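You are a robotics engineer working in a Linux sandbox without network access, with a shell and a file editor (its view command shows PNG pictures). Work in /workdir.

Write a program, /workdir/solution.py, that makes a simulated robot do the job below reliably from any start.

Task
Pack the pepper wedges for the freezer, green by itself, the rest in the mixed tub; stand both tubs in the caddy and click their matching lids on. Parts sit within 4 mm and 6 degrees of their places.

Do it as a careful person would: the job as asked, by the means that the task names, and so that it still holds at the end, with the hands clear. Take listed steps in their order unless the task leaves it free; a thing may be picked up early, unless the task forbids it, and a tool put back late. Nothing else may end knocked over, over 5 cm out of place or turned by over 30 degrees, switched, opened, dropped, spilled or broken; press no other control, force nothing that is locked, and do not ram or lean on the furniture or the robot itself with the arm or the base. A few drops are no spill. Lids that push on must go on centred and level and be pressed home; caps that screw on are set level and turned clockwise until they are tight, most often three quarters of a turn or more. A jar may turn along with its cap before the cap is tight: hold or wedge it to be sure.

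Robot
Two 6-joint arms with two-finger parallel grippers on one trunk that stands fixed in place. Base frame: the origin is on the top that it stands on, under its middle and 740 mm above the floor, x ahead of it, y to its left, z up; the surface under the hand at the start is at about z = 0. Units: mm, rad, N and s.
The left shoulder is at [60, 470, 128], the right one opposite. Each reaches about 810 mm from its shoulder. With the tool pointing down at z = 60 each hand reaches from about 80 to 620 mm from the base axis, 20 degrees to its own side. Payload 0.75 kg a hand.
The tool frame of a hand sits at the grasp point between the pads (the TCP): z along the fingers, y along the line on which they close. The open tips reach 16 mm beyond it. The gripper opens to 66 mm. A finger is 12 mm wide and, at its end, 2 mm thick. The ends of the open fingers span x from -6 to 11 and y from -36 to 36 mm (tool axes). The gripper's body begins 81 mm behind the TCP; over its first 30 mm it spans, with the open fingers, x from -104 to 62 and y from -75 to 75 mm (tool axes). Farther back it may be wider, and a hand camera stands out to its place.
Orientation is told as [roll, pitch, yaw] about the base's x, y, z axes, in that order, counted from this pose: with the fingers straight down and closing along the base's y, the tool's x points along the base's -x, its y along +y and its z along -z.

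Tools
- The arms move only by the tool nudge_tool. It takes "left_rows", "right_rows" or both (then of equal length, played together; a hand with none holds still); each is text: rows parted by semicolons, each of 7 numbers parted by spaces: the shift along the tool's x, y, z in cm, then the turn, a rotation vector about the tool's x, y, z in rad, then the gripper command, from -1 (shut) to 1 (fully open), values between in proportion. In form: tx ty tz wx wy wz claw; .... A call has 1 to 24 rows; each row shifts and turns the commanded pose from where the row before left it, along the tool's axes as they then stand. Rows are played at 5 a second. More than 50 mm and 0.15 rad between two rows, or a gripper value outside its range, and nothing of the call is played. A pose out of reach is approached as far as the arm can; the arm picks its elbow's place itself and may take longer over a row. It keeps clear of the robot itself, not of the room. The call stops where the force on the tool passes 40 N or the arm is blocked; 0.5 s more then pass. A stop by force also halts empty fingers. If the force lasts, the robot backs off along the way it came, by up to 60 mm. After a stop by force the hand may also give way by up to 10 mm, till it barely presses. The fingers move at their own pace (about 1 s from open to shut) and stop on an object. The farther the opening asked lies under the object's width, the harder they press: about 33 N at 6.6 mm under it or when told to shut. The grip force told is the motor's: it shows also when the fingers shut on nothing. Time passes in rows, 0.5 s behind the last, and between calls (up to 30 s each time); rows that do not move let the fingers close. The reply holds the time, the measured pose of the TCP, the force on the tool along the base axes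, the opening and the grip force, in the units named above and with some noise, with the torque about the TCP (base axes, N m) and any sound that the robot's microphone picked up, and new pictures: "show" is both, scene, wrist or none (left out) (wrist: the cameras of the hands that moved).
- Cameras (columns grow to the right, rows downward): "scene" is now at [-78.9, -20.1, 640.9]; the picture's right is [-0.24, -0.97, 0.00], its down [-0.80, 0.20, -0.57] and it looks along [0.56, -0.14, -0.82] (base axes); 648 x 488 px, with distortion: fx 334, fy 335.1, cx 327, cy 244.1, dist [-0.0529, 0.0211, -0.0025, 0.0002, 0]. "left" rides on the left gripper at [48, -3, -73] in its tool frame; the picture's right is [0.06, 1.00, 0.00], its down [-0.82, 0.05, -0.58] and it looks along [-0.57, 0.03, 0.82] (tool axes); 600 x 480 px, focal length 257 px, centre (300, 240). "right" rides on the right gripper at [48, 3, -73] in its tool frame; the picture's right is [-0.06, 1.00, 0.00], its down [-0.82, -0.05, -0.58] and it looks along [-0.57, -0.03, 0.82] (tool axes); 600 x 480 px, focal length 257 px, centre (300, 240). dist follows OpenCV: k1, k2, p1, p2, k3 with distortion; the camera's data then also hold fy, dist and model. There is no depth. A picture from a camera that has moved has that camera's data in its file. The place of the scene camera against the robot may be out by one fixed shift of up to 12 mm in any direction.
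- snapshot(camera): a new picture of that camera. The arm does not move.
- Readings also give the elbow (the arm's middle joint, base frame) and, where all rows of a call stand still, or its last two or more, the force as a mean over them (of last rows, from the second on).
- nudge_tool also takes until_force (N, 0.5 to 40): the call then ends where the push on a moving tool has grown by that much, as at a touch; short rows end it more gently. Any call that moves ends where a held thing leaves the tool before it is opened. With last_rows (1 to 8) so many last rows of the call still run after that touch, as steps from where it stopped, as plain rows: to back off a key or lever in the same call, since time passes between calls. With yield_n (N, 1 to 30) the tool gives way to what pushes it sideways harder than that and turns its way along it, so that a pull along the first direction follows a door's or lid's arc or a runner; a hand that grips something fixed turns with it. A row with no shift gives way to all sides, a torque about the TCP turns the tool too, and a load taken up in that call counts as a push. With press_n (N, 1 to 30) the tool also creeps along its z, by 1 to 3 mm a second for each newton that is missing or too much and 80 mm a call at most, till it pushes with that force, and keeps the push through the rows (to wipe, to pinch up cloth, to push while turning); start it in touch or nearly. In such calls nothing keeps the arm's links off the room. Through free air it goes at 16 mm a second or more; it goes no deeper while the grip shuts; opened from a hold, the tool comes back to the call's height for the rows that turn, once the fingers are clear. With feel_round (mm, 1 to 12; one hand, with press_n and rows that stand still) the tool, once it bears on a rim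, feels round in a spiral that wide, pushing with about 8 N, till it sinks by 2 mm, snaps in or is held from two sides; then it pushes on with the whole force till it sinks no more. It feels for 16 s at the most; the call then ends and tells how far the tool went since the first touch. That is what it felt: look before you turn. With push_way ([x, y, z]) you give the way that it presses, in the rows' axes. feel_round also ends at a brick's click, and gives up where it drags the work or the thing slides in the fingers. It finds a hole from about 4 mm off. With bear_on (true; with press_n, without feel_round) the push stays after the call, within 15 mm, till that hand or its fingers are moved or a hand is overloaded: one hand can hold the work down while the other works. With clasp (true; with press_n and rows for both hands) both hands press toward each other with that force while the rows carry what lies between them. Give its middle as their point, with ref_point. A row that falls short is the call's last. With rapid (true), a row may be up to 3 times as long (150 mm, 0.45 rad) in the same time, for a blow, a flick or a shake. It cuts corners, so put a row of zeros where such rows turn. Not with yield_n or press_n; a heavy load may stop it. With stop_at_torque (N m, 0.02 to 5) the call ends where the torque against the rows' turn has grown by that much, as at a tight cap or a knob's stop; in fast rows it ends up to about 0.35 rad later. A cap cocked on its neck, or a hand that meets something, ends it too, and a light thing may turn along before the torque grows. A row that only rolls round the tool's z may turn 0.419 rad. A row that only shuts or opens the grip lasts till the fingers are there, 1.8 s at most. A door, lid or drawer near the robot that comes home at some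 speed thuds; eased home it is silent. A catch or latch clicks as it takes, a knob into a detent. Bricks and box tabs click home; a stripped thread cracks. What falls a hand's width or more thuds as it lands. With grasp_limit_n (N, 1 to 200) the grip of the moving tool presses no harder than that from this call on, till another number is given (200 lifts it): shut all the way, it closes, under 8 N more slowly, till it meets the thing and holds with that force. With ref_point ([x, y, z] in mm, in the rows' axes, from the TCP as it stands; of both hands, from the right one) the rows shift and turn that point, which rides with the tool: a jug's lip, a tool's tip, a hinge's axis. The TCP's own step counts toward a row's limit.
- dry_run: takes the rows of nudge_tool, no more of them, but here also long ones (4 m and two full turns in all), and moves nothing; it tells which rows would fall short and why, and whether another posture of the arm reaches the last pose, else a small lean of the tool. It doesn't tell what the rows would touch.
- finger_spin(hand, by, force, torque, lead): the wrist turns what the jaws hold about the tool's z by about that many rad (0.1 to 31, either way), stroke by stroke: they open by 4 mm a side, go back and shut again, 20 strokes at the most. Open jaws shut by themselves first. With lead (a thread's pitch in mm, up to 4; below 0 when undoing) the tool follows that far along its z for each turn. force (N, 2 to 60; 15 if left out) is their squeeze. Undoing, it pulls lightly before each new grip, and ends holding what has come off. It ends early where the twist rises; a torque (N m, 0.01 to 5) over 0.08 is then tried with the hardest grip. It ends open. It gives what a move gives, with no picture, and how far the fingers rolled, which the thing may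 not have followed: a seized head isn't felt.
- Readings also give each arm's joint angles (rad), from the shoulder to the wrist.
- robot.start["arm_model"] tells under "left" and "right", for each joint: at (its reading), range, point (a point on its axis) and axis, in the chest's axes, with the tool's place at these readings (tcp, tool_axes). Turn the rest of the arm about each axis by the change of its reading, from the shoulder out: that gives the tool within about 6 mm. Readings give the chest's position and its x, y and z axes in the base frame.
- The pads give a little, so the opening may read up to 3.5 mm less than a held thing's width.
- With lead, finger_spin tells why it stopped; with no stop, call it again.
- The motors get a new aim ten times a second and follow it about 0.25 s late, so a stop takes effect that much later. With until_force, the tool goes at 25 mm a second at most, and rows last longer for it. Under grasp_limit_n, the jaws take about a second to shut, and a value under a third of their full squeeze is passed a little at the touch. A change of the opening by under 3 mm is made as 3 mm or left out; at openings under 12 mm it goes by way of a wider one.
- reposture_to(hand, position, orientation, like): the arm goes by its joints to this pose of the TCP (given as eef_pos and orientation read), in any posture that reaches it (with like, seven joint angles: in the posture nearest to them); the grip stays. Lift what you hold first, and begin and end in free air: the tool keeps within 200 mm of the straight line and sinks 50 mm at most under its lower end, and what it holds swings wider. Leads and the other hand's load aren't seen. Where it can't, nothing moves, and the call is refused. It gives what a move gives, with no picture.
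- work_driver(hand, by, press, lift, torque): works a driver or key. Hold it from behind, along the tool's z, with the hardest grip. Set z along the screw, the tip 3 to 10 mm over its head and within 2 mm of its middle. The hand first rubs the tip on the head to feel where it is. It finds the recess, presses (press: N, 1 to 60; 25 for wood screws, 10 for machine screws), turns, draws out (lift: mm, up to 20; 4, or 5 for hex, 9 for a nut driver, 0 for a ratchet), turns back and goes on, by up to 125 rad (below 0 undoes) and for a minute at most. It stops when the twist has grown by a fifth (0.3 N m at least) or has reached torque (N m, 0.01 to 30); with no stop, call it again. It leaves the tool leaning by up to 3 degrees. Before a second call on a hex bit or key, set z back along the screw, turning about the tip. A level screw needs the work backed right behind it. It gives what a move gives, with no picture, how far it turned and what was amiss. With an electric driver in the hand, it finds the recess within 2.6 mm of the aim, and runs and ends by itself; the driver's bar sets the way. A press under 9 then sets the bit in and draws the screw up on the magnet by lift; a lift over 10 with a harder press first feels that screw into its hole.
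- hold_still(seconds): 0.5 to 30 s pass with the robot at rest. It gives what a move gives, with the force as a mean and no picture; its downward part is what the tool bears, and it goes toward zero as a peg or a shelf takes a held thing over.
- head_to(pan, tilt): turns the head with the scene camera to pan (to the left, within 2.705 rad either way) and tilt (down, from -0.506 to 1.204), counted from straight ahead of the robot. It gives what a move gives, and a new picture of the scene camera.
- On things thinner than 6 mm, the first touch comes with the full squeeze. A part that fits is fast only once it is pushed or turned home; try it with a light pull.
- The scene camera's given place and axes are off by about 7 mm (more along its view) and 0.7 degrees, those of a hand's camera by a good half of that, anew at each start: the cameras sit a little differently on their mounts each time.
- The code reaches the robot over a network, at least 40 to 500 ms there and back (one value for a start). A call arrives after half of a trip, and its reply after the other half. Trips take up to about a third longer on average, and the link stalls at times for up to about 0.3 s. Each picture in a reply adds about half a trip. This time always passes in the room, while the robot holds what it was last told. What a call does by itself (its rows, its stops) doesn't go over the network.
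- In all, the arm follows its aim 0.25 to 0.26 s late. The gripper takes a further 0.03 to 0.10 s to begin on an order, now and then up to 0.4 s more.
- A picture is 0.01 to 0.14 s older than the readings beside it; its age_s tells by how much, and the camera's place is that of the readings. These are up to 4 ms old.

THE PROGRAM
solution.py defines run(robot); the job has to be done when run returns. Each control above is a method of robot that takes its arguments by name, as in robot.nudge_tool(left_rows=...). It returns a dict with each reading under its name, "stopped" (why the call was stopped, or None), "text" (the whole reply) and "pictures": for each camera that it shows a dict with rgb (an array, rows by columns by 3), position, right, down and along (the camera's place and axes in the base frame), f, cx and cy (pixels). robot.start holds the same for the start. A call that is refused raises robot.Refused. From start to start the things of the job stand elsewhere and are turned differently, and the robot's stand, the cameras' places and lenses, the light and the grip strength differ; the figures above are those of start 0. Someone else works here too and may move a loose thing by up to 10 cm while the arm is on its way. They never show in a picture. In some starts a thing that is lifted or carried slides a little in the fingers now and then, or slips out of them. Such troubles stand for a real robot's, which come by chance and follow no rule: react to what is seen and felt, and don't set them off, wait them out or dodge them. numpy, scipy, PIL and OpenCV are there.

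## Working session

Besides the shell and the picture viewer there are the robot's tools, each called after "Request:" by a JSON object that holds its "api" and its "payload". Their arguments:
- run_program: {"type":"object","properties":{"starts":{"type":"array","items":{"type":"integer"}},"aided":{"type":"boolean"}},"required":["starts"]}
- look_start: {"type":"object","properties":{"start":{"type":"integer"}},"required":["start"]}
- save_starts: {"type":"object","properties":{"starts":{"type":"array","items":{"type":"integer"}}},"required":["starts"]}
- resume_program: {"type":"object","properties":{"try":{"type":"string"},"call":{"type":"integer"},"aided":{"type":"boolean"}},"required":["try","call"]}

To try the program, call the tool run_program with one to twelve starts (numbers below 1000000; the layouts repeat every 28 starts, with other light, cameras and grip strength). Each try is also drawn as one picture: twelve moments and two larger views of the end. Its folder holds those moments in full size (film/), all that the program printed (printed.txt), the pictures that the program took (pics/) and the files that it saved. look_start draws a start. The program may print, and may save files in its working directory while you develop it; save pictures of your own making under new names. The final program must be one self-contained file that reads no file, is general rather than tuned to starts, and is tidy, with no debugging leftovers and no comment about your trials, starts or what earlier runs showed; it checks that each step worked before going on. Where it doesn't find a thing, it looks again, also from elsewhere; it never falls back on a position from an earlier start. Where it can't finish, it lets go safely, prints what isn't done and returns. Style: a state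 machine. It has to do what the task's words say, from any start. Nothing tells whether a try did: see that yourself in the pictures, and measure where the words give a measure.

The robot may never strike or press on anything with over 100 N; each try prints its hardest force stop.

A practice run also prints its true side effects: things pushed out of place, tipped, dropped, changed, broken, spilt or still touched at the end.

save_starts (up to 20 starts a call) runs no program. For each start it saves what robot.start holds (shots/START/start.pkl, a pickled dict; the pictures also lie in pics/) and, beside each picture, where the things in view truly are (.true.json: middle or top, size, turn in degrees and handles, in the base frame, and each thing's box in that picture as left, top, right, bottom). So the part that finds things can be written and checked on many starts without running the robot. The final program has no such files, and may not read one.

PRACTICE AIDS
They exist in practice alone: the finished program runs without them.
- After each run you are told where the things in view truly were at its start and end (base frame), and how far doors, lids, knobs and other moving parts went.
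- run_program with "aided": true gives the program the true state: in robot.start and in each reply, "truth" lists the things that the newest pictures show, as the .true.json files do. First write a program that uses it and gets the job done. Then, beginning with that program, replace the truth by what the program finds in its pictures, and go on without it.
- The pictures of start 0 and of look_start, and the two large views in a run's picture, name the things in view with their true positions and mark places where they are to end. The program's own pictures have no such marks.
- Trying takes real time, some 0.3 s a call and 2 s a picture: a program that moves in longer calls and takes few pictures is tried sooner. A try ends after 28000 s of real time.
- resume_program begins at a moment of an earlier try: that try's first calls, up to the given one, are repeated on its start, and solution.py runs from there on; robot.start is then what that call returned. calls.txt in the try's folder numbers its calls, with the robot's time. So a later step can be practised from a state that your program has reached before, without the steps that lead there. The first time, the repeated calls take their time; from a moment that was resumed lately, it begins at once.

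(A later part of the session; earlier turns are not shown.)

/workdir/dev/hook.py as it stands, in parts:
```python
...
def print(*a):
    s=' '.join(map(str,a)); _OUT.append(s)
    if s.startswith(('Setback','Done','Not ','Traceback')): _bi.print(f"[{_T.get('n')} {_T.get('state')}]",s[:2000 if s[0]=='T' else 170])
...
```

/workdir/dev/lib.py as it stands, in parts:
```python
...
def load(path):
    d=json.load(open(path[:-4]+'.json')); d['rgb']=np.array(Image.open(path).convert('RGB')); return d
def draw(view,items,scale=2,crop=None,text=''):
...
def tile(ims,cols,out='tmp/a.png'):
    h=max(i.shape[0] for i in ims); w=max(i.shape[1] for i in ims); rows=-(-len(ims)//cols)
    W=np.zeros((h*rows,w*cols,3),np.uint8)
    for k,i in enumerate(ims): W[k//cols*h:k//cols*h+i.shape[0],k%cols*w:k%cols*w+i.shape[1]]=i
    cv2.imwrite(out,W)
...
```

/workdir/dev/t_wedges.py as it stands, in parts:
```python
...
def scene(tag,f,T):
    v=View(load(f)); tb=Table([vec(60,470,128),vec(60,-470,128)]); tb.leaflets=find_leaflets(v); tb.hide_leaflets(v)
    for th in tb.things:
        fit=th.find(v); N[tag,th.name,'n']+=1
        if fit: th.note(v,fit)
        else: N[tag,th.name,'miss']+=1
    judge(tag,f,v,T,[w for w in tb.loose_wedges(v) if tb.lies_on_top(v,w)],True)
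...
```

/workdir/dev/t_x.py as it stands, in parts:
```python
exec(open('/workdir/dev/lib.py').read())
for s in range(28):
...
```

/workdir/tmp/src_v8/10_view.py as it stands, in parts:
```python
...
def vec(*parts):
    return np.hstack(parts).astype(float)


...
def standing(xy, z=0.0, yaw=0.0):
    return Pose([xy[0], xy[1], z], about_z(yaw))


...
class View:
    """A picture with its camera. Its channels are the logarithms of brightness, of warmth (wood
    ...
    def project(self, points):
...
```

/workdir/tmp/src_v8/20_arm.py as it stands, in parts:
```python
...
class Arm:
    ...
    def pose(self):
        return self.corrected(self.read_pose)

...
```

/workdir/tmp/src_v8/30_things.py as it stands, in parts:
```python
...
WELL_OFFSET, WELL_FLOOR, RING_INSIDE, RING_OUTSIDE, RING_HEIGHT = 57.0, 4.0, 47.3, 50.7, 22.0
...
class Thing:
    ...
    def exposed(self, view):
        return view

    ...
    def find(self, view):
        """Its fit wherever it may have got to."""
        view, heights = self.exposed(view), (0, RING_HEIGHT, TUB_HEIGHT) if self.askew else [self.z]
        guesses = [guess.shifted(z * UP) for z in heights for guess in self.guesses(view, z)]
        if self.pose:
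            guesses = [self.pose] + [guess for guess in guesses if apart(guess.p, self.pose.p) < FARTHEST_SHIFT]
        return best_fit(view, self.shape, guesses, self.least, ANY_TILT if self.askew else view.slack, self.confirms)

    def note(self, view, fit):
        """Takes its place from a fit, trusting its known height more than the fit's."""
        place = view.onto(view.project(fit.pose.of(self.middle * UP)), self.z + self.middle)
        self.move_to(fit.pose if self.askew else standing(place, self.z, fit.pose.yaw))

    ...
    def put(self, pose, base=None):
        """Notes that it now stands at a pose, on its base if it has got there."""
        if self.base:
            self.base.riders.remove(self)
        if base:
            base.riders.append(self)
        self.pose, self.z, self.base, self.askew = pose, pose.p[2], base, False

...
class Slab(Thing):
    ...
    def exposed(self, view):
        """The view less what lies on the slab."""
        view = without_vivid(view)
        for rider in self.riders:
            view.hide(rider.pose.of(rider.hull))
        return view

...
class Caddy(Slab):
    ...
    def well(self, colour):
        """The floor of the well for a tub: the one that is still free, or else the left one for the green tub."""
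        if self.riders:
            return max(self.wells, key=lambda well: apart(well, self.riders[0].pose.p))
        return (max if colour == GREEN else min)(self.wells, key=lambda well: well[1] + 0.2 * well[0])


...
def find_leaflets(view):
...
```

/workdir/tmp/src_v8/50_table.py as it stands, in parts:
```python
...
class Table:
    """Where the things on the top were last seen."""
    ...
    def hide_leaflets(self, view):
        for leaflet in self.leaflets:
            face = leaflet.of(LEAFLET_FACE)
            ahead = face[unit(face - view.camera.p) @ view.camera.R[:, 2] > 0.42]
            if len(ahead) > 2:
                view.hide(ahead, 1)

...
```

View /workdir/tmp/verify.png

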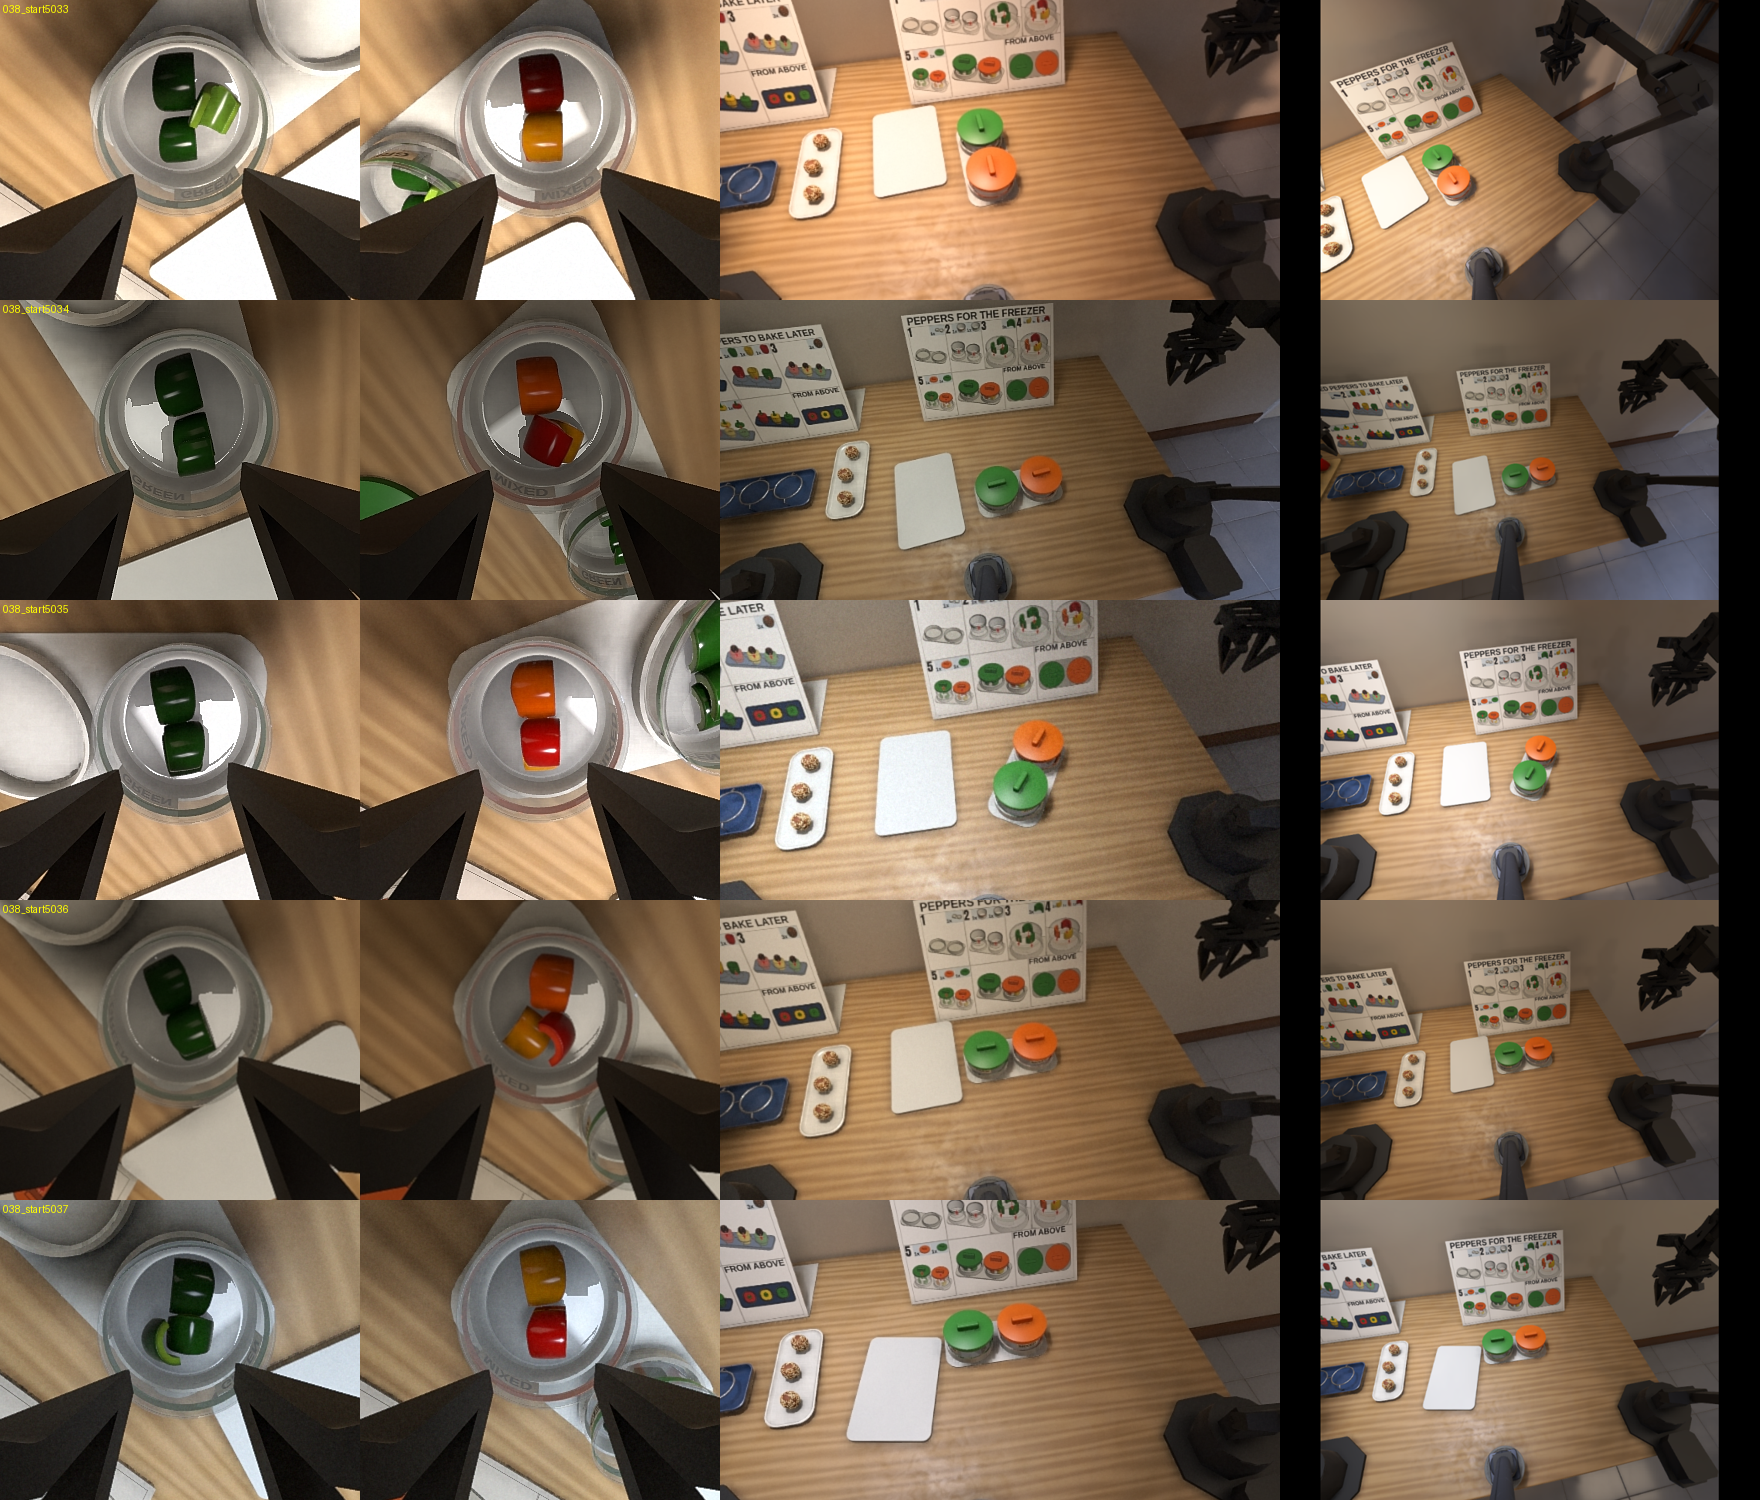

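```bash
cd /workdir && ls start0/pics; python3 -c "
import json
d=json.load(open('shots/0/pics/000_scene.true.json'))
d=d if isinstance(d,list) else d
print(json.dumps(d)[:3500])
"; ls; ls tmp | head -80
```

```text
000_left.json
000_left.png
000_right.json
000_right.png
000_scene.json
000_scene.png
{"time_s": 0.0, "things": [{"name": "freezer caddy", "centre": [166.0, -111.0, 11.0], "size": [226.0, 112.0, 22.0], "yaw": 180.0, "tilt": 0, "foot_top_z": [0.0, 22.0], "box": [306, 267, 383, 378]}, {"name": "green pepper tub", "centre": [156.0, -266.0, 27.0], "size": [98.0, 98.0, 54.0], "yaw": 61.0, "tilt": 0, "foot_top_z": [0.0, 54.0], "box": [395, 272, 448, 326]}, {"name": "mixed pepper tub", "centre": [327.0, -264.0, 27.0], "size": [98.0, 98.0, 54.0], "yaw": -104.0, "tilt": 0, "foot_top_z": [0.0, 54.0], "box": [368, 209, 413, 255]}, {"name": "green pepper wedge", "centre": [204.0, 3.0, 12.0], "size": [34.0, 15.0, 26.0], "yaw": -147.0, "tilt": 90, "foot_top_z": [-1.0, 26.0], "box": [273, 301, 291, 321]}, {"name": "green pepper wedge", "centre": [309.0, 240.0, 8.0], "size": [34.0, 15.0, 26.0], "yaw": -129.0, "tilt": 90, "foot_top_z": [0.0, 15.0], "box": [155, 283, 174, 298]}, {"name": "green pepper wedge", "centre": [392.0, 49.0, 18.0], "size": [34.0, 15.0, 26.0], "yaw": -97.0, "tilt": 90, "foot_top_z": [10.0, 25.0], "box": [241, 233, 256, 245]}, {"name": "red pepper wedge", "centre": [156.0, 138.0, 8.0], "size": [34.0, 15.0, 26.0], "yaw": 143.0, "tilt": 90, "foot_top_z": [0.0, 15.0], "box": [207, 342, 227, 363]}, {"name": "orange pepper wedge", "centre": [254.0, 31.0, 18.0], "size": [34.0, 15.0, 27.0], "yaw": -43.0, "tilt": 90, "foot_top_z": [10.0, 25.0], "box": [255, 283, 272, 300]}, {"name": "yellow pepper wedge", "centre": [401.0, 95.0, 18.0], "size": [34.0, 15.0, 26.0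], "yaw": 5.0, "tilt": 90, "foot_top_z": [10.0, 25.0], "box": [220, 234, 233, 248]}, {"name": "tub lid", "centre": [437.0, -400.0, 13.0], "size": [106.0, 106.0, 26.0], "yaw": -174.0, "tilt": 0, "foot_top_z": [0.0, 26.0], "handles": [[437.0, -400.0, 18.0]], "box": [401, 179, 444, 212]}, {"name": "tub lid", "centre": [235.0, -458.0, 13.0], "size": [106.0, 106.0, 26.0], "yaw": -26.0, "tilt": 0, "foot_top_z": [0.0, 26.0], "handles": [[235.0, -458.0, 18.0]], "box": [457, 235, 505, 276]}, {"name": "small white chopping board", "centre": [313.0, 80.0, 5.0], "size": [160.0, 240.0, 10.0], "yaw": -78.0, "tilt": 0, "foot_top_z": [0.0, 10.0], "box": [191, 224, 292, 337]}, {"name": "leaflet", "centre": [572.0, -102.0, 133.0], "size": [420.0, 193.0, 265.0], "yaw": -92.0, "tilt": 0, "foot_top_z": [0.0, 265.0], "box": [204, 64, 385, 218]}, {"name": "rice ball", "centre": [393.0, 329.0, 23.0], "size": [34.0, 34.0, 36.0], "yaw": 50.0, "tilt": 0, "foot_top_z": [5.0, 41.0], "box": [110, 254, 129, 270]}, {"name": "rice ball", "centre": [323.0, 339.0, 23.0], "size": [34.0, 34.0, 36.0], "yaw": -20.0, "tilt": 0, "foot_top_z": [5.0, 41.0], "box": [101, 282, 121, 300]}, {"name": "rice ball", "centre": [253.0, 329.0, 23.0], "size": [34.0, 34.0, 36.0], "yaw": -90.0, "tilt": 0, "foot_top_z": [5.0, 41.0], "box": [101, 312, 123, 331]}]}
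__pycache__
build.sh
dev
pics
runs
shots
solution.py
src
start0
tmp
a.png
a.py
b.png
band0.pkl
band1.pkl
cast.pkl
colour.pkl
ends.png
l.txt
leaf.png
loop.png
sheet0.png
sheet12.png
sheet18.png
sheet24.png
sheet6.png
solution_v7.py
solution_v8.py
src_v1
src_v2
src_v3
src_v4
src_v5
src_v6
src_v7
src_v7b
src_v8
src_v8a
verify.png
w_new.txt
w_old.txt
well.pkl
well0.pkl
well1.pkl
```

View /workdir/start0/pics/000_scene.png

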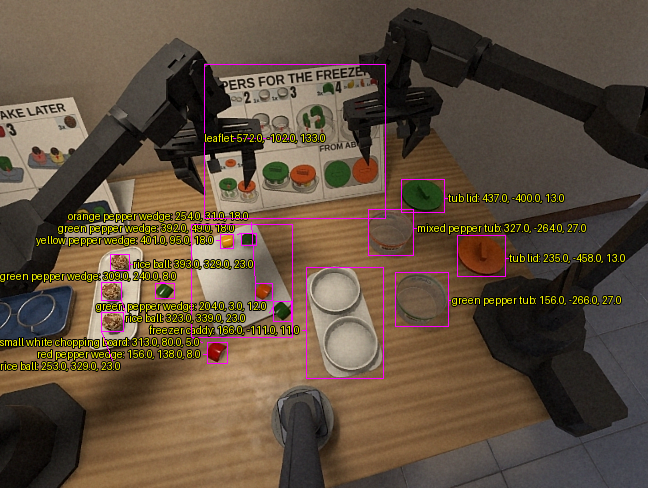

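View /workdir/runs/038_start5035/film.png

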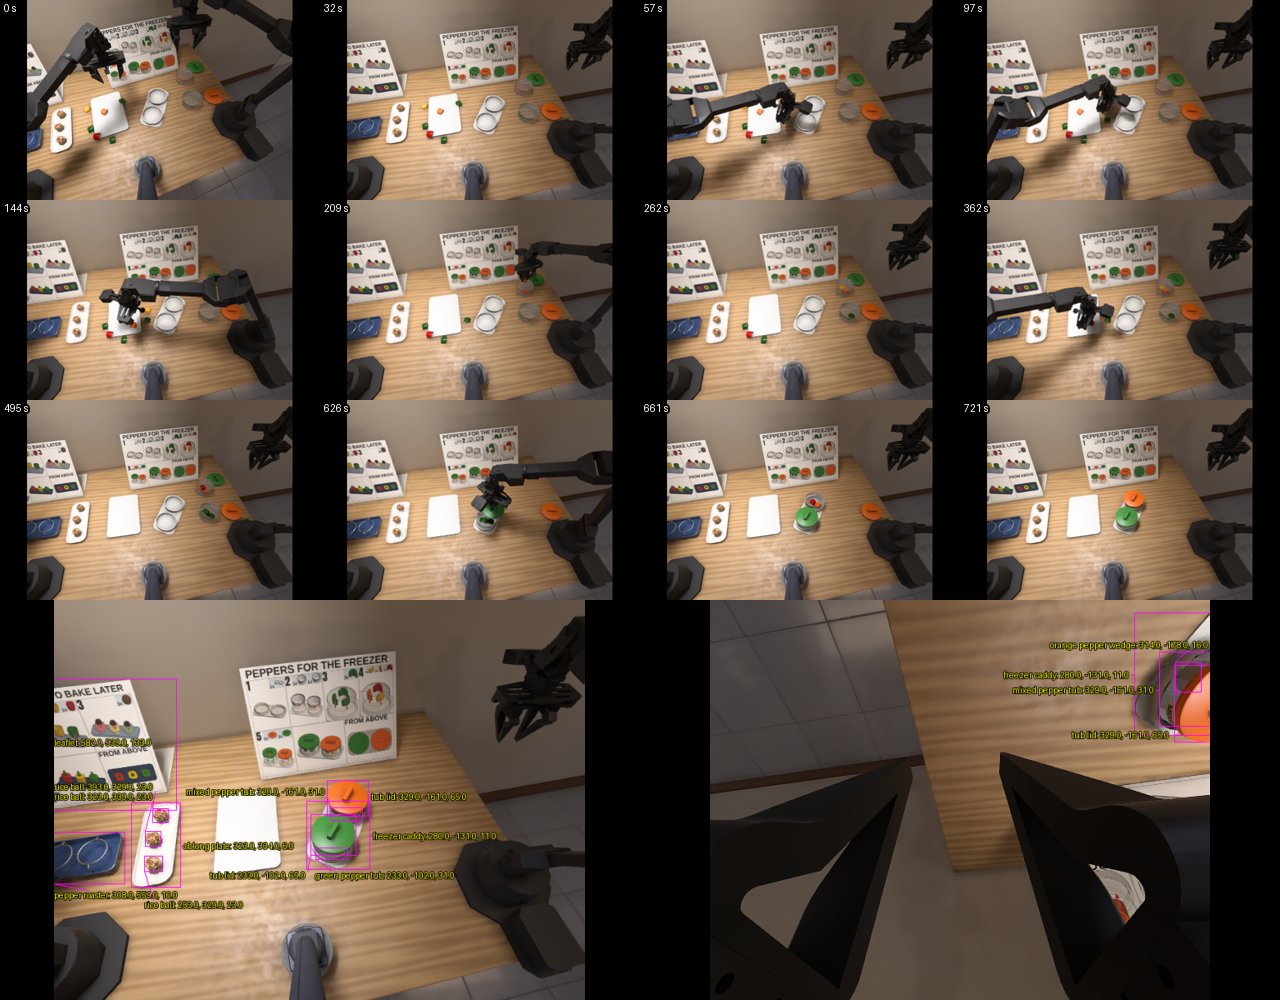

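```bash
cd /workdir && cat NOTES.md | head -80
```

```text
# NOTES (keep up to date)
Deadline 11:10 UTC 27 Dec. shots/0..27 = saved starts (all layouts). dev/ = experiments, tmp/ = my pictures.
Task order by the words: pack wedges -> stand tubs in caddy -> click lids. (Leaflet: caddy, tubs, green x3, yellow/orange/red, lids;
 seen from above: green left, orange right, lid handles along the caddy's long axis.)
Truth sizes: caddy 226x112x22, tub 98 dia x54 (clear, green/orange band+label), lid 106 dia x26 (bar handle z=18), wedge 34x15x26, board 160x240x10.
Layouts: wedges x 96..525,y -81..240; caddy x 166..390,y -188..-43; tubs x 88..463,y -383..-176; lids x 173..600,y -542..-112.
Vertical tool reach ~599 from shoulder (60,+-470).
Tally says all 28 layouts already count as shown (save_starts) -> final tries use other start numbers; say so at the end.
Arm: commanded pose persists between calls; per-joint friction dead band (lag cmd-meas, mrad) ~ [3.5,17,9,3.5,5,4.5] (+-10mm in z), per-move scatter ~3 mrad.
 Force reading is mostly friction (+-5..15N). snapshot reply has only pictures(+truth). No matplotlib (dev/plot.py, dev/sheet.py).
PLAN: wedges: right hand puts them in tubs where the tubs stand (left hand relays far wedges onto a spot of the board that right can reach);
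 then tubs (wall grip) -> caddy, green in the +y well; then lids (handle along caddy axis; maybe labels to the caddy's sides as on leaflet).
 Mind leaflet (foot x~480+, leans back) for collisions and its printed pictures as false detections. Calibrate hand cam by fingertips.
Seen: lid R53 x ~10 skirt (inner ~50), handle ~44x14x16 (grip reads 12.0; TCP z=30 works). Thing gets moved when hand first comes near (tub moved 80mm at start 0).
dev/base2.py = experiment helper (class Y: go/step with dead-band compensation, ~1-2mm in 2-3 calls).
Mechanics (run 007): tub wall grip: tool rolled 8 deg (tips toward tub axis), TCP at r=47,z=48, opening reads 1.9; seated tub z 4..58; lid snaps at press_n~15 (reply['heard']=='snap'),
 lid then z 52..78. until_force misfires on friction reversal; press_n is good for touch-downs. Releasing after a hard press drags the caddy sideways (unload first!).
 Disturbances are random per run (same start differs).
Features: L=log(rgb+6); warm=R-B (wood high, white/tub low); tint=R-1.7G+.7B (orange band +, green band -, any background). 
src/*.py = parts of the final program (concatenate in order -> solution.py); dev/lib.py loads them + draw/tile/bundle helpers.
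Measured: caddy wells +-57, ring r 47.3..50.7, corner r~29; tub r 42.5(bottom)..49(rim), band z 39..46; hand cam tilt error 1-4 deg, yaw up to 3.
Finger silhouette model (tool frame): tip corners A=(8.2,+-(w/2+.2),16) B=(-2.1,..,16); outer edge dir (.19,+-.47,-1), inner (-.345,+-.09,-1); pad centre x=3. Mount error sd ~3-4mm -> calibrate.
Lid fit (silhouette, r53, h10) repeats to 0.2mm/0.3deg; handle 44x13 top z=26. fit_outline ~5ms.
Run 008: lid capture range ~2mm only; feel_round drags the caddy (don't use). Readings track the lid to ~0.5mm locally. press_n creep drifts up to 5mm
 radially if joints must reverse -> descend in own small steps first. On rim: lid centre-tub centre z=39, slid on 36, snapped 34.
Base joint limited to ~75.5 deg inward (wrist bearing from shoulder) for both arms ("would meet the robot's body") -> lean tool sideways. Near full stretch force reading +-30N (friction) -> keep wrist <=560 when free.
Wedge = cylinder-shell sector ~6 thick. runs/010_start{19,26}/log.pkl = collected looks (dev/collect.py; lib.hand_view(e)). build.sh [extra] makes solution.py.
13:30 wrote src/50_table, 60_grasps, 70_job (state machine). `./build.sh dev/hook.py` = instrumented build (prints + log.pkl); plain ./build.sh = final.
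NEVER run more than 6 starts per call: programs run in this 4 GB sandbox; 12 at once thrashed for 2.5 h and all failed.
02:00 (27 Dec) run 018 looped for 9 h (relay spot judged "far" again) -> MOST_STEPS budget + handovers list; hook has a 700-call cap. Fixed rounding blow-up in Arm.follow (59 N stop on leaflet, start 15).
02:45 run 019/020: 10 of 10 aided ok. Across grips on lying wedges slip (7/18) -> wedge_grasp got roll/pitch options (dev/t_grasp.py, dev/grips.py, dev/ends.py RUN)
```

View /workdir/tmp/leaf.png

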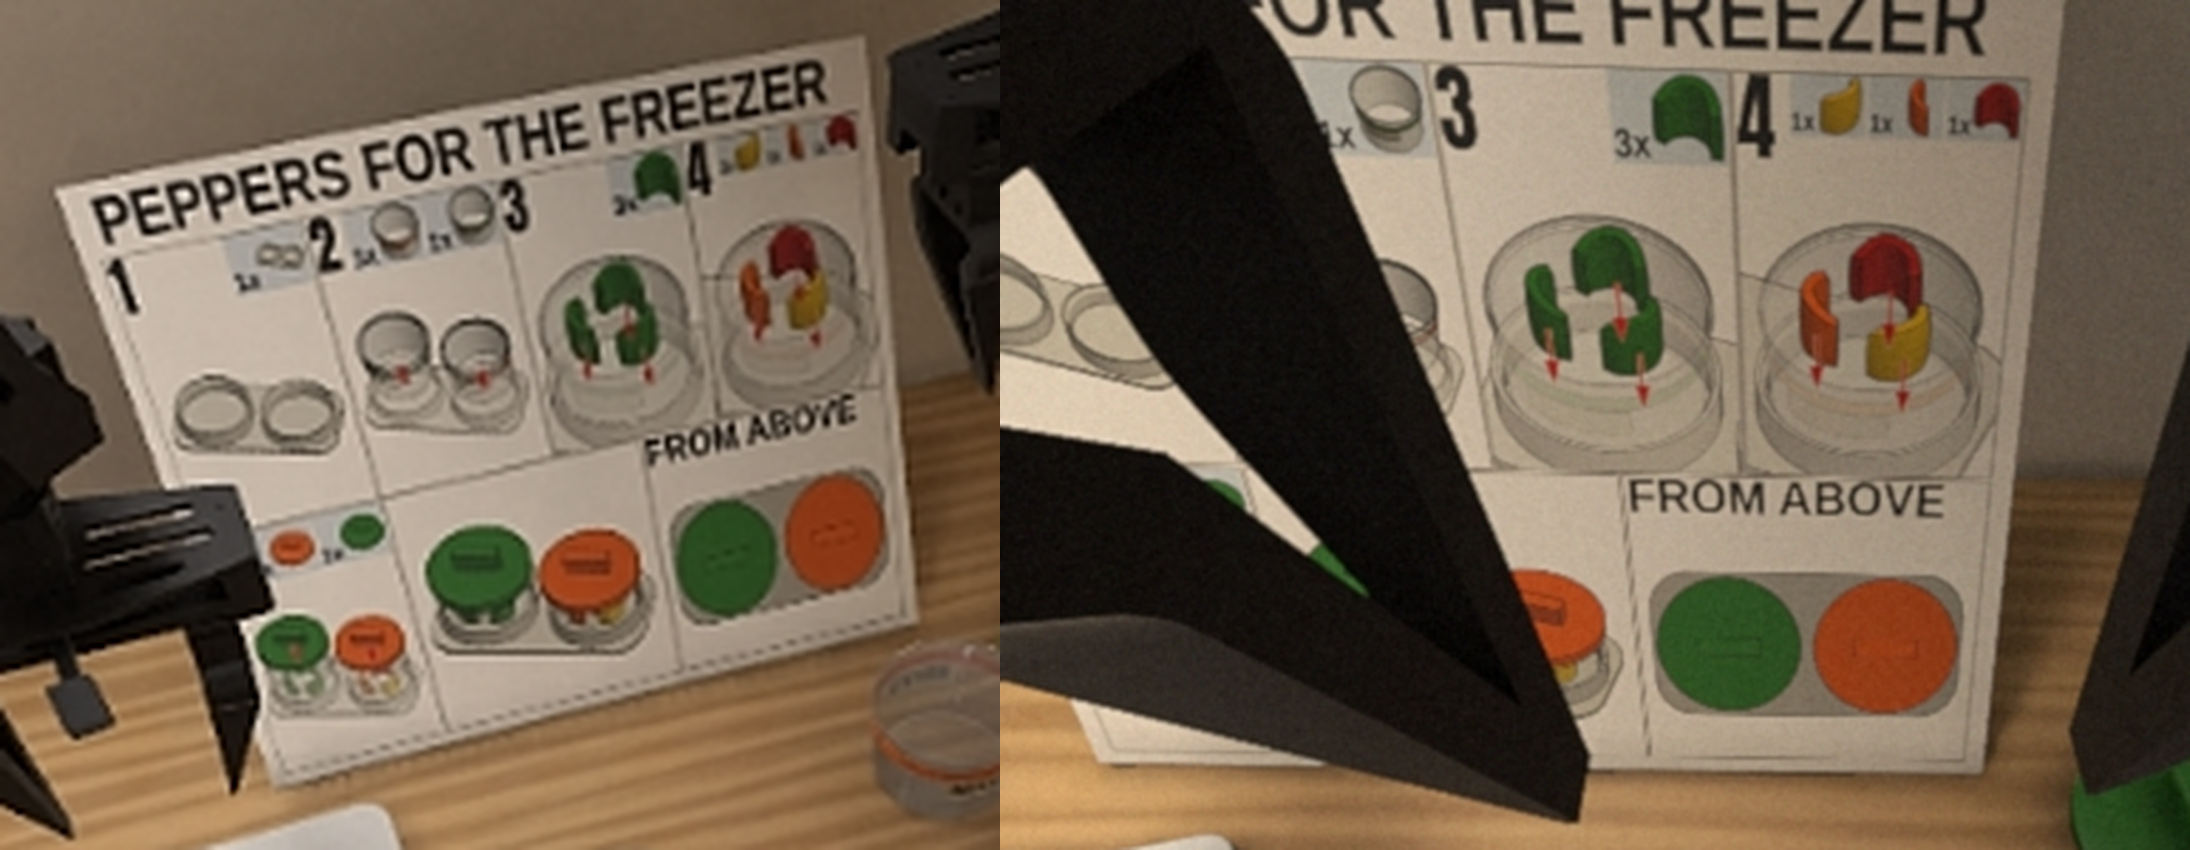

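```bash
cd /workdir && cat dev/lib.py | head -70; cat dev/show.py; for r in 035_start5022 037_start5030 038_start5036; do echo $r; ls runs/$r/pics | grep png | tr '\n' ' ' | sed 's/.png//g'; echo; done; head -5 runs/038_start5036/calls.txt; cat runs/038_start5036/printed.txt
```

```text
import glob, json, pickle, sys, os
sys.path.insert(0,'/workdir/dev')
from PIL import Image
for _f in sorted(glob.glob('/workdir/src/[0-9]*.py')): exec(compile(open(_f).read(),_f,'exec'))
np.set_printoptions(linewidth=200,suppress=True,precision=2)
def load(path):
    d=json.load(open(path[:-4]+'.json')); d['rgb']=np.array(Image.open(path).convert('RGB')); return d
def draw(view,items,scale=2,crop=None,text=''):
    im=cv2.resize(np.clip(view.rgb,0,255).astype(np.uint8)[...,::-1],None,fx=scale,fy=scale,interpolation=cv2.INTER_CUBIC).copy()
    for pose,shape in items:
        rows=shape(pose.inv().of(view.camera.p)); e,a,w,s=find_edges(view,pose,rows,2)
        px=view.project(pose.of(rows[:,:3]))
        for p,q,ww,ss in zip(px,e,w,s):
            col=(255,0,0) if not ss else (0,255,0) if ww>0 and norm(p-q)<1 else (0,0,255)
            cv2.circle(im,tuple(np.round((p+.5)*scale-.5).astype(int)),1,col,-1)
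    if crop is not None: im=im[int(crop[1]*scale):int(crop[3]*scale),int(crop[0]*scale):int(crop[2]*scale)].copy()
    cv2.putText(im,text,(3,12),0,.45,(0,255,255)); return im
def tile(ims,cols,out='tmp/a.png'):
    h=max(i.shape[0] for i in ims); w=max(i.shape[1] for i in ims); rows=-(-len(ims)//cols)
    W=np.zeros((h*rows,w*cols,3),np.uint8)
    for k,i in enumerate(ims): W[k//cols*h:k//cols*h+i.shape[0],k%cols*w:k%cols*w+i.shape[1]]=i
    cv2.imwrite(out,W)
def bundle(obs,make,g0,slack,iters=6,reach=3):
    """obs: list of [view,pose]; make(g)->shape; fits shape numbers g with the poses."""
    from scipy.optimize import least_squares
    g=np.array(g0,float)
    for it in range(iters):
        E=[]
        for o in obs:
            o[1]=fit_outline(o[0],make(g),o[1],slack,(reach+2,reach,reach)).pose
            eye=o[1].inv().of(o[0].camera.p); rows=make(g)(eye); E.append((eye,)+find_edges(o[0],o[1],rows,reach if it<iters-2 else 2))
        def res(x):
            out=[]
            for k,(o,(eye,e,a,w,s)) in enumerate(zip(obs,E)):
                d=x[len(g)+6*k:len(g)+6*k+6]; P=Pose(o[1].p+d[:3],turn(d[3:]/100)@o[1].R)
                rows=make(x[:len(g)],g)(eye)
                out.append(((o[0].project(P.of(rows[:,:3]))-e)*a).sum(1)*np.sqrt(w)); out.append(d*.02)
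            return np.concatenate(out+[(x[:len(g)]-g0)*.1])
        r=least_squares(res,np.r_[g,np.zeros(6*len(obs))],loss='cauchy',f_scale=.5,max_nfev=12)
        g=r.x[:len(g)].copy()
        for k,o in enumerate(obs):
            d=r.x[len(g)+6*k:len(g)+6*k+6]; o[1]=Pose(o[1].p+d[:3],turn(d[3:]/100)@o[1].R)
        print(g,'rms',np.sqrt(np.mean(np.minimum(r.fun**2,1))).round(3))
    return g
def hand_view(e):
    """View of a collect.py log entry, with calibrated mount and finger mask."""
    v=View(e['reply']['pictures'][e['side']]); m=e['mount']; v.tool=v.camera*Pose(m[2],m[3]).inv(); v.camera=v.tool*Pose(m[0],m[1])
    for side in (-1,1):
        a,b,o,i=finger_edges(e['now'][e['side']+'_gripper_width'],side); v.hide(v.tool.of([a,b,a+60*o,b+60*i,b+90*i,a+60*o+[-80,0,0]]),4)
    return v
def bgr(v): return np.clip(v.rgb,0,255).astype(np.uint8)[...,::-1].copy()
_MOUNTS={}
def plain_view(f,opening):
    """View of a hand picture from a run without a log: mount calibrated, no tilt correction."""
    run=f.split('/pics/')[0]; side=f.split('_')[-1][:-4]
    if (run,side) not in _MOUNTS:
        st=pickle.load(open('/workdir/shots/0/start.pkl','rb'))
        read=Pose(st[side+'_eef_pos'],Rotation.from_euler('xyz',st[side+'_orientation']).as_matrix()@DOWN)
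        given=read.inv()*View(st['pictures'][side]).camera
        v0=View(load(run+f'/pics/000_{side}.png'),given); rows=finger_marks(66)
        b=max((fit_outline(v0,lambda e:rows,Pose([x,y,0]),[4,4,4,.005,.005,.005],(12,8,5,3,2)) for x,y in((0,0),(-5,-4),(-5,4),(5,-4),(5,4))),key=lambda f:f.merit)
        _MOUNTS[run,side]=given,b.pose.inv()*given,View(load(run+f'/pics/000_{side}.png')).wood
    given,mount,wood=_MOUNTS[run,side]; v=View(load(f),wood=wood); v.tool=v.read=v.camera*given.inv(); v.camera=v.tool*mount; v.slack=(20,20,8,.04,.04,.1)
    for s in (-1,1):
        a,b,o,i=finger_edges(opening,s); v.hide(v.tool.of([a,b,a+60*o,b+60*i,b+90*i,a+60*o+[-80,0,0]]),4)
    return v
"""show.py RUN n1 n2 ...: hand pictures by hook call number, with vivid outlines and wedge verdicts"""
exec(open('/workdir/dev/data.py').read())
run=sys.argv[1]; ims=[]
for L in looks(run):
    if str(L['n']) in sys.argv[2:]:
        v=view_of(L,run); im=bgr(v); im[v.clear==0]//=2
        vivid=(gaudiness(v.channels) > 0.33 + 5 / (v.rgb.max(-1) + 1)) & (v.clear > 0)
        cs,_=cv2.findContours(vivid.astype(np.uint8),cv2.RETR_LIST,cv2.CHAIN_APPROX_NONE); cv2.drawContours(im,cs,-1,(255,0,255),1)
        for w in find_wedges(v):
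            w.fit(5); print(L['n'],w.colour,w.p,'whole',w.whole,'area %.0f across %.0f misfit %.2f'%(w.area,w.across,w.misfit))
        cv2.putText(im,str(L['n']),(3,12),0,.45,(0,255,255)); ims.append(im)
tile(ims,min(3,len(ims)))
035_start5022
000_left 000_right 000_scene 004_scene 006_left 010_right 013_right 015_right 018_scene 021_right 023_right 036_right 042_right 045_right 047_right 058_right 064_right 068_left 071_left 087_left 090_left 106_left 108_left 125_left 127_left 143_right 145_right 154_right 161_right 163_right 165_right 174_right 180_right 182_right 184_right 193_right 199_right 201_right 203_right 214_right 220_right 222_scene 224_right 226_right 228_right 236_right 243_right 245_scene 247_right 249_right 251_right 259_right 266_right 268_scene 270_right 273_right 276_right 285_scene 287_right 289_right 291_right 300_right 314_right 317_scene 319_right 321_right 323_right 331_right 343_right 345_scene 
037_start5030
000_left 000_right 000_scene 004_scene 006_left 010_right 013_right 015_right 018_scene 020_left 023_left 026_left 038_scene 040_left 043_left 060_left 063_left 081_left 084_left 101_left 104_left 119_left 122_left 138_right 140_right 149_right 155_right 157_right 159_right 168_right 174_right 176_right 178_right 187_right 193_right 195_right 197_right 206_right 212_right 214_right 216_right 225_right 230_right 234_left 236_left 251_right 253_right 262_right 268_right 270_scene 272_right 274_right 276_right 284_right 291_right 293_scene 295_right 297_right 299_right 306_right 314_right 316_scene 318_right 321_right 323_right 332_right 347_right 349_scene 351_right 353_right 356_right 365_right 378_right 380_scene 
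038_start5036
000_left 000_right 000_scene 004_scene 006_left 010_right 013_right 015_right 018_scene 020_left 023_left 039_left 043_left 057_scene 059_right 062_right 073_right 079_right 082_left 085_left 102_left 104_left 120_left 122_left 141_right 145_right 157_right 162_right 164_right 167_right 174_right 180_right 182_right 184_right 193_right 199_right 202_left 204_left 220_left 223_left 227_left 244_right 246_right 255_right 260_right 263_right 265_right 273_right 279_right 281_scene 283_right 285_right 287_right 294_right 302_right 304_scene 306_right 308_right 310_right 317_right 325_right 327_scene 329_right 332_right 335_right 344_right 356_right 358_scene 360_right 362_right 364_right 371_right 384_right 386_scene 
1 3.5 s nudge_tool
2 6.5 s nudge_tool
3 8.0 s head_to
4 12.5 s nudge_tool
5 12.9 s snapshot
Setback: the fingers have shut at 0 mm
Done: no wedge lies loose; both tubs are in the caddy and shut.
```

```bash
cd /workdir && cat > /tmp/l.py <<'E'
exec(open('/workdir/dev/lib.py').read())
ims=[]
def add(r,ns):
    for n in ns:
        f=glob.glob(f'runs/{r}/pics/{n:03d}_*.png')[0]
        im=cv2.imread(f); 
        if 'scene' in f: im=cv2.resize(im[130:400,120:480],(600,450))
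        im=cv2.resize(im,(450,360)); cv2.putText(im,f'{r[-4:]} {n}',(3,14),0,.5,(0,255,255)); ims.append(im)
add('037_start5030',[23,26,38,43])
add('038_start5036',[39,43,57,18])
add('035_start5022',[273,276,285,289])
tile(ims,4)
E
python3 /tmp/l.py
```

```text
(no output)
```

View /workdir/tmp/a.png

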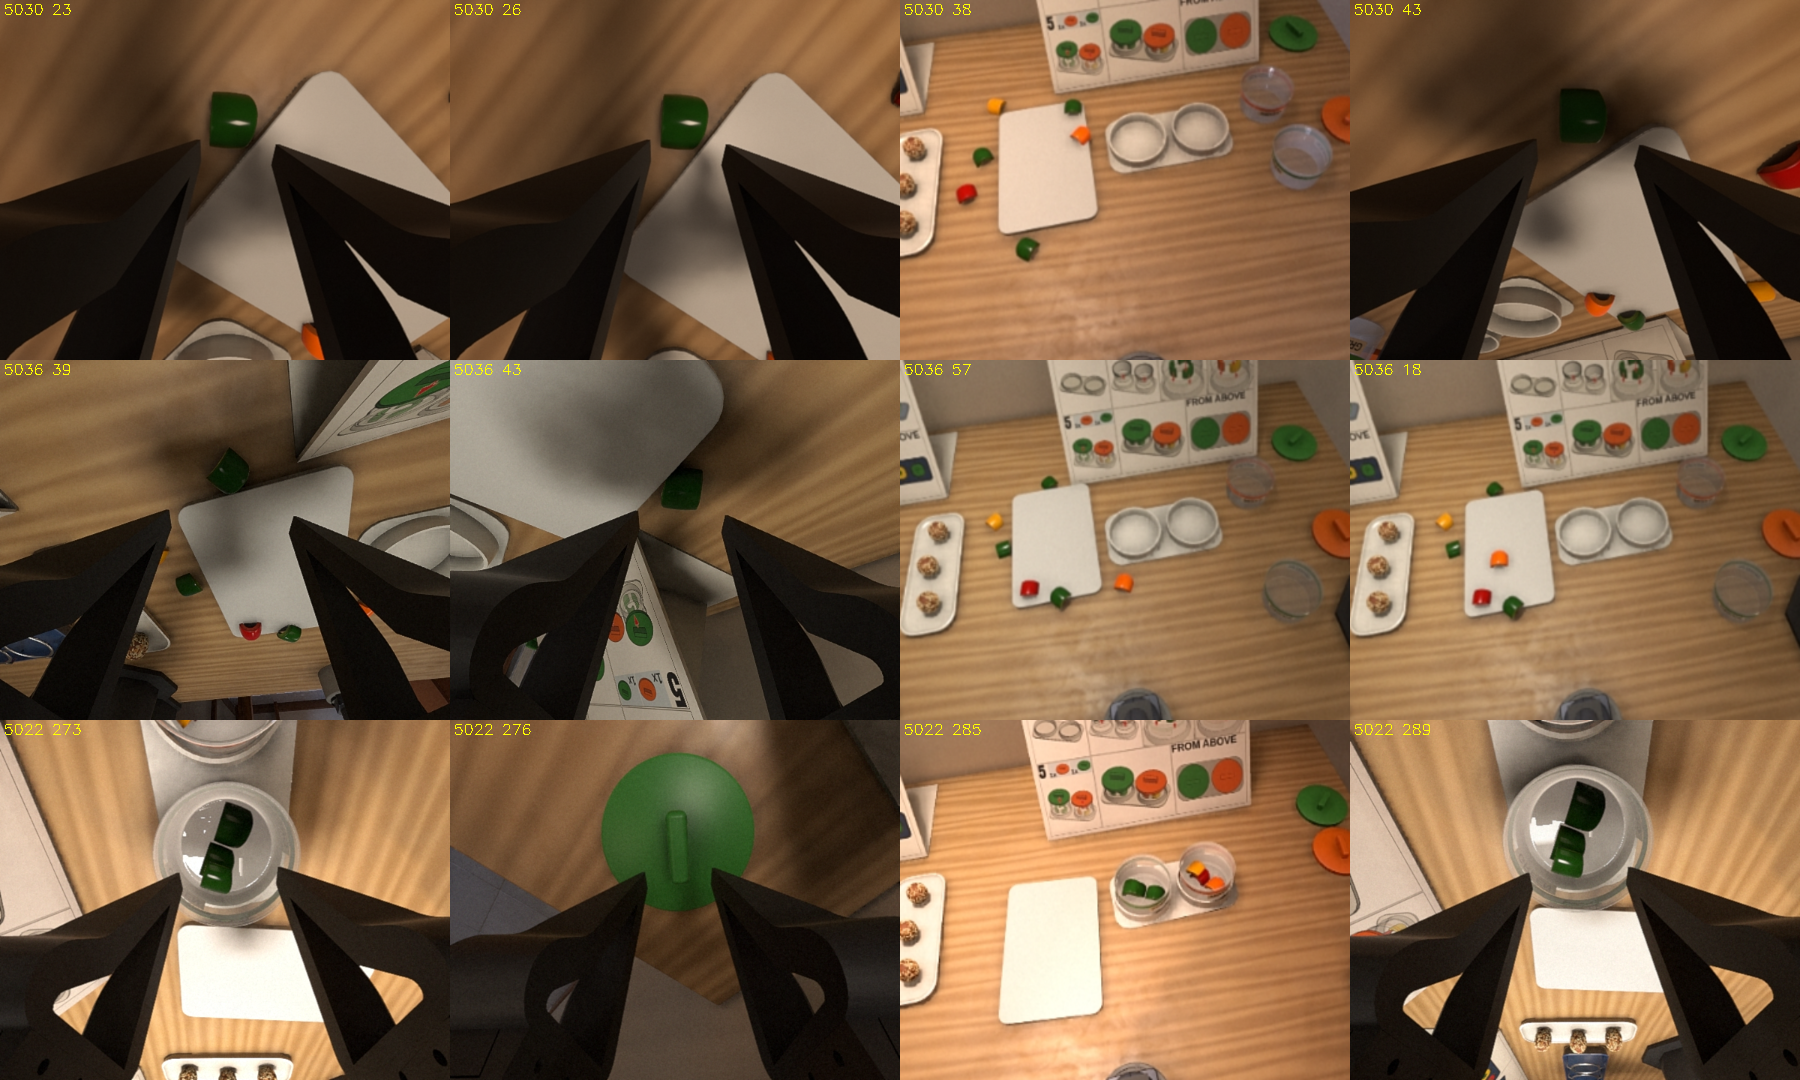

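```bash
cd /workdir && cat > /tmp/l.py <<'E'
exec(open('/workdir/dev/lib.py').read())
r='runs/038_start5035'
fs=sorted(glob.glob(r+'/pics/*scene.png')); print([os.path.basename(f)[:3] for f in fs])
tb=Table([vec(60,470,128),vec(60,-470,128)]); ims=[]
for k,f in enumerate(fs[1:]):
    v=View(load(f)); tb.leaflets=find_leaflets(v); tb.hide_leaflets(v)
    n=len(fs)-1-k
    for i,c in enumerate(COLOURS):
        if n<=4-i and not tb.tubs[c].base: tb.tubs[c].put(standing(tb.caddy.well(c),WELL_FLOOR),tb.caddy)
        if n<=2-i and not tb.lids[c].base: tb.lids[c].put(standing(tb.tubs[c].pose.p,52),tb.tubs[c])
    fit=tb.caddy.find(v)
    print(f[-13:],fit and (fit.pose.p,np.degrees(fit.pose.yaw),fit.merit,fit.shown,np.degrees(fit.errors[5])))
    if fit:
        tb.caddy.note(v,fit); px=v.project(fit.pose.p); ims.append(draw(tb.caddy.exposed(v),[(fit.pose,tb.caddy.shape)],3,(px[0]-70,px[1]-70,px[0]+70,px[1]+70),f[-13:]))
tile(ims,4)
E
python3 /tmp/l.py
```

```text
['000', '004', '018', '258', '281', '306', '339', '367']
004_scene.png (array([ 280.92, -137.4 ,   -4.84]), np.float64(146.13674216065417), np.float64(0.6583005542900077), np.float64(1.0), np.float64(0.2681296123893667))
018_scene.png (array([ 280.84, -137.24,   -4.79]), np.float64(146.20979426654648), np.float64(0.6662684664036493), np.float64(1.0), np.float64(0.2639776879238363))
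258_scene.png (array([ 280.8 , -137.34,   -4.68]), np.float64(146.11576640112312), np.float64(0.6533519988977183), np.float64(1.0), np.float64(0.2722414785816768))
281_scene.png (array([ 282.25, -138.24,   -3.21]), np.float64(146.05243779546595), np.float64(0.48483039900154906), np.float64(0.5188679245283019), np.float64(0.338186836549792))
306_scene.png (array([ 281.9 , -138.33,   -0.36]), np.float64(146.07281305114154), np.float64(0.4196993918113302), np.float64(0.17665615141955837), np.float64(0.4654431639261987))
339_scene.png (array([ 282.67, -138.83,   -0.47]), np.float64(146.1427141990604), np.float64(0.3843222685908035), np.float64(0.14779874213836477), np.float64(0.48523212079991107))
367_scene.png (array([ 284.  , -137.43,   -0.36]), np.float64(146.79731715730065), np.float64(0.38444601979779264), np.float64(0.14779874213836477), np.float64(0.5363146499600336))
```

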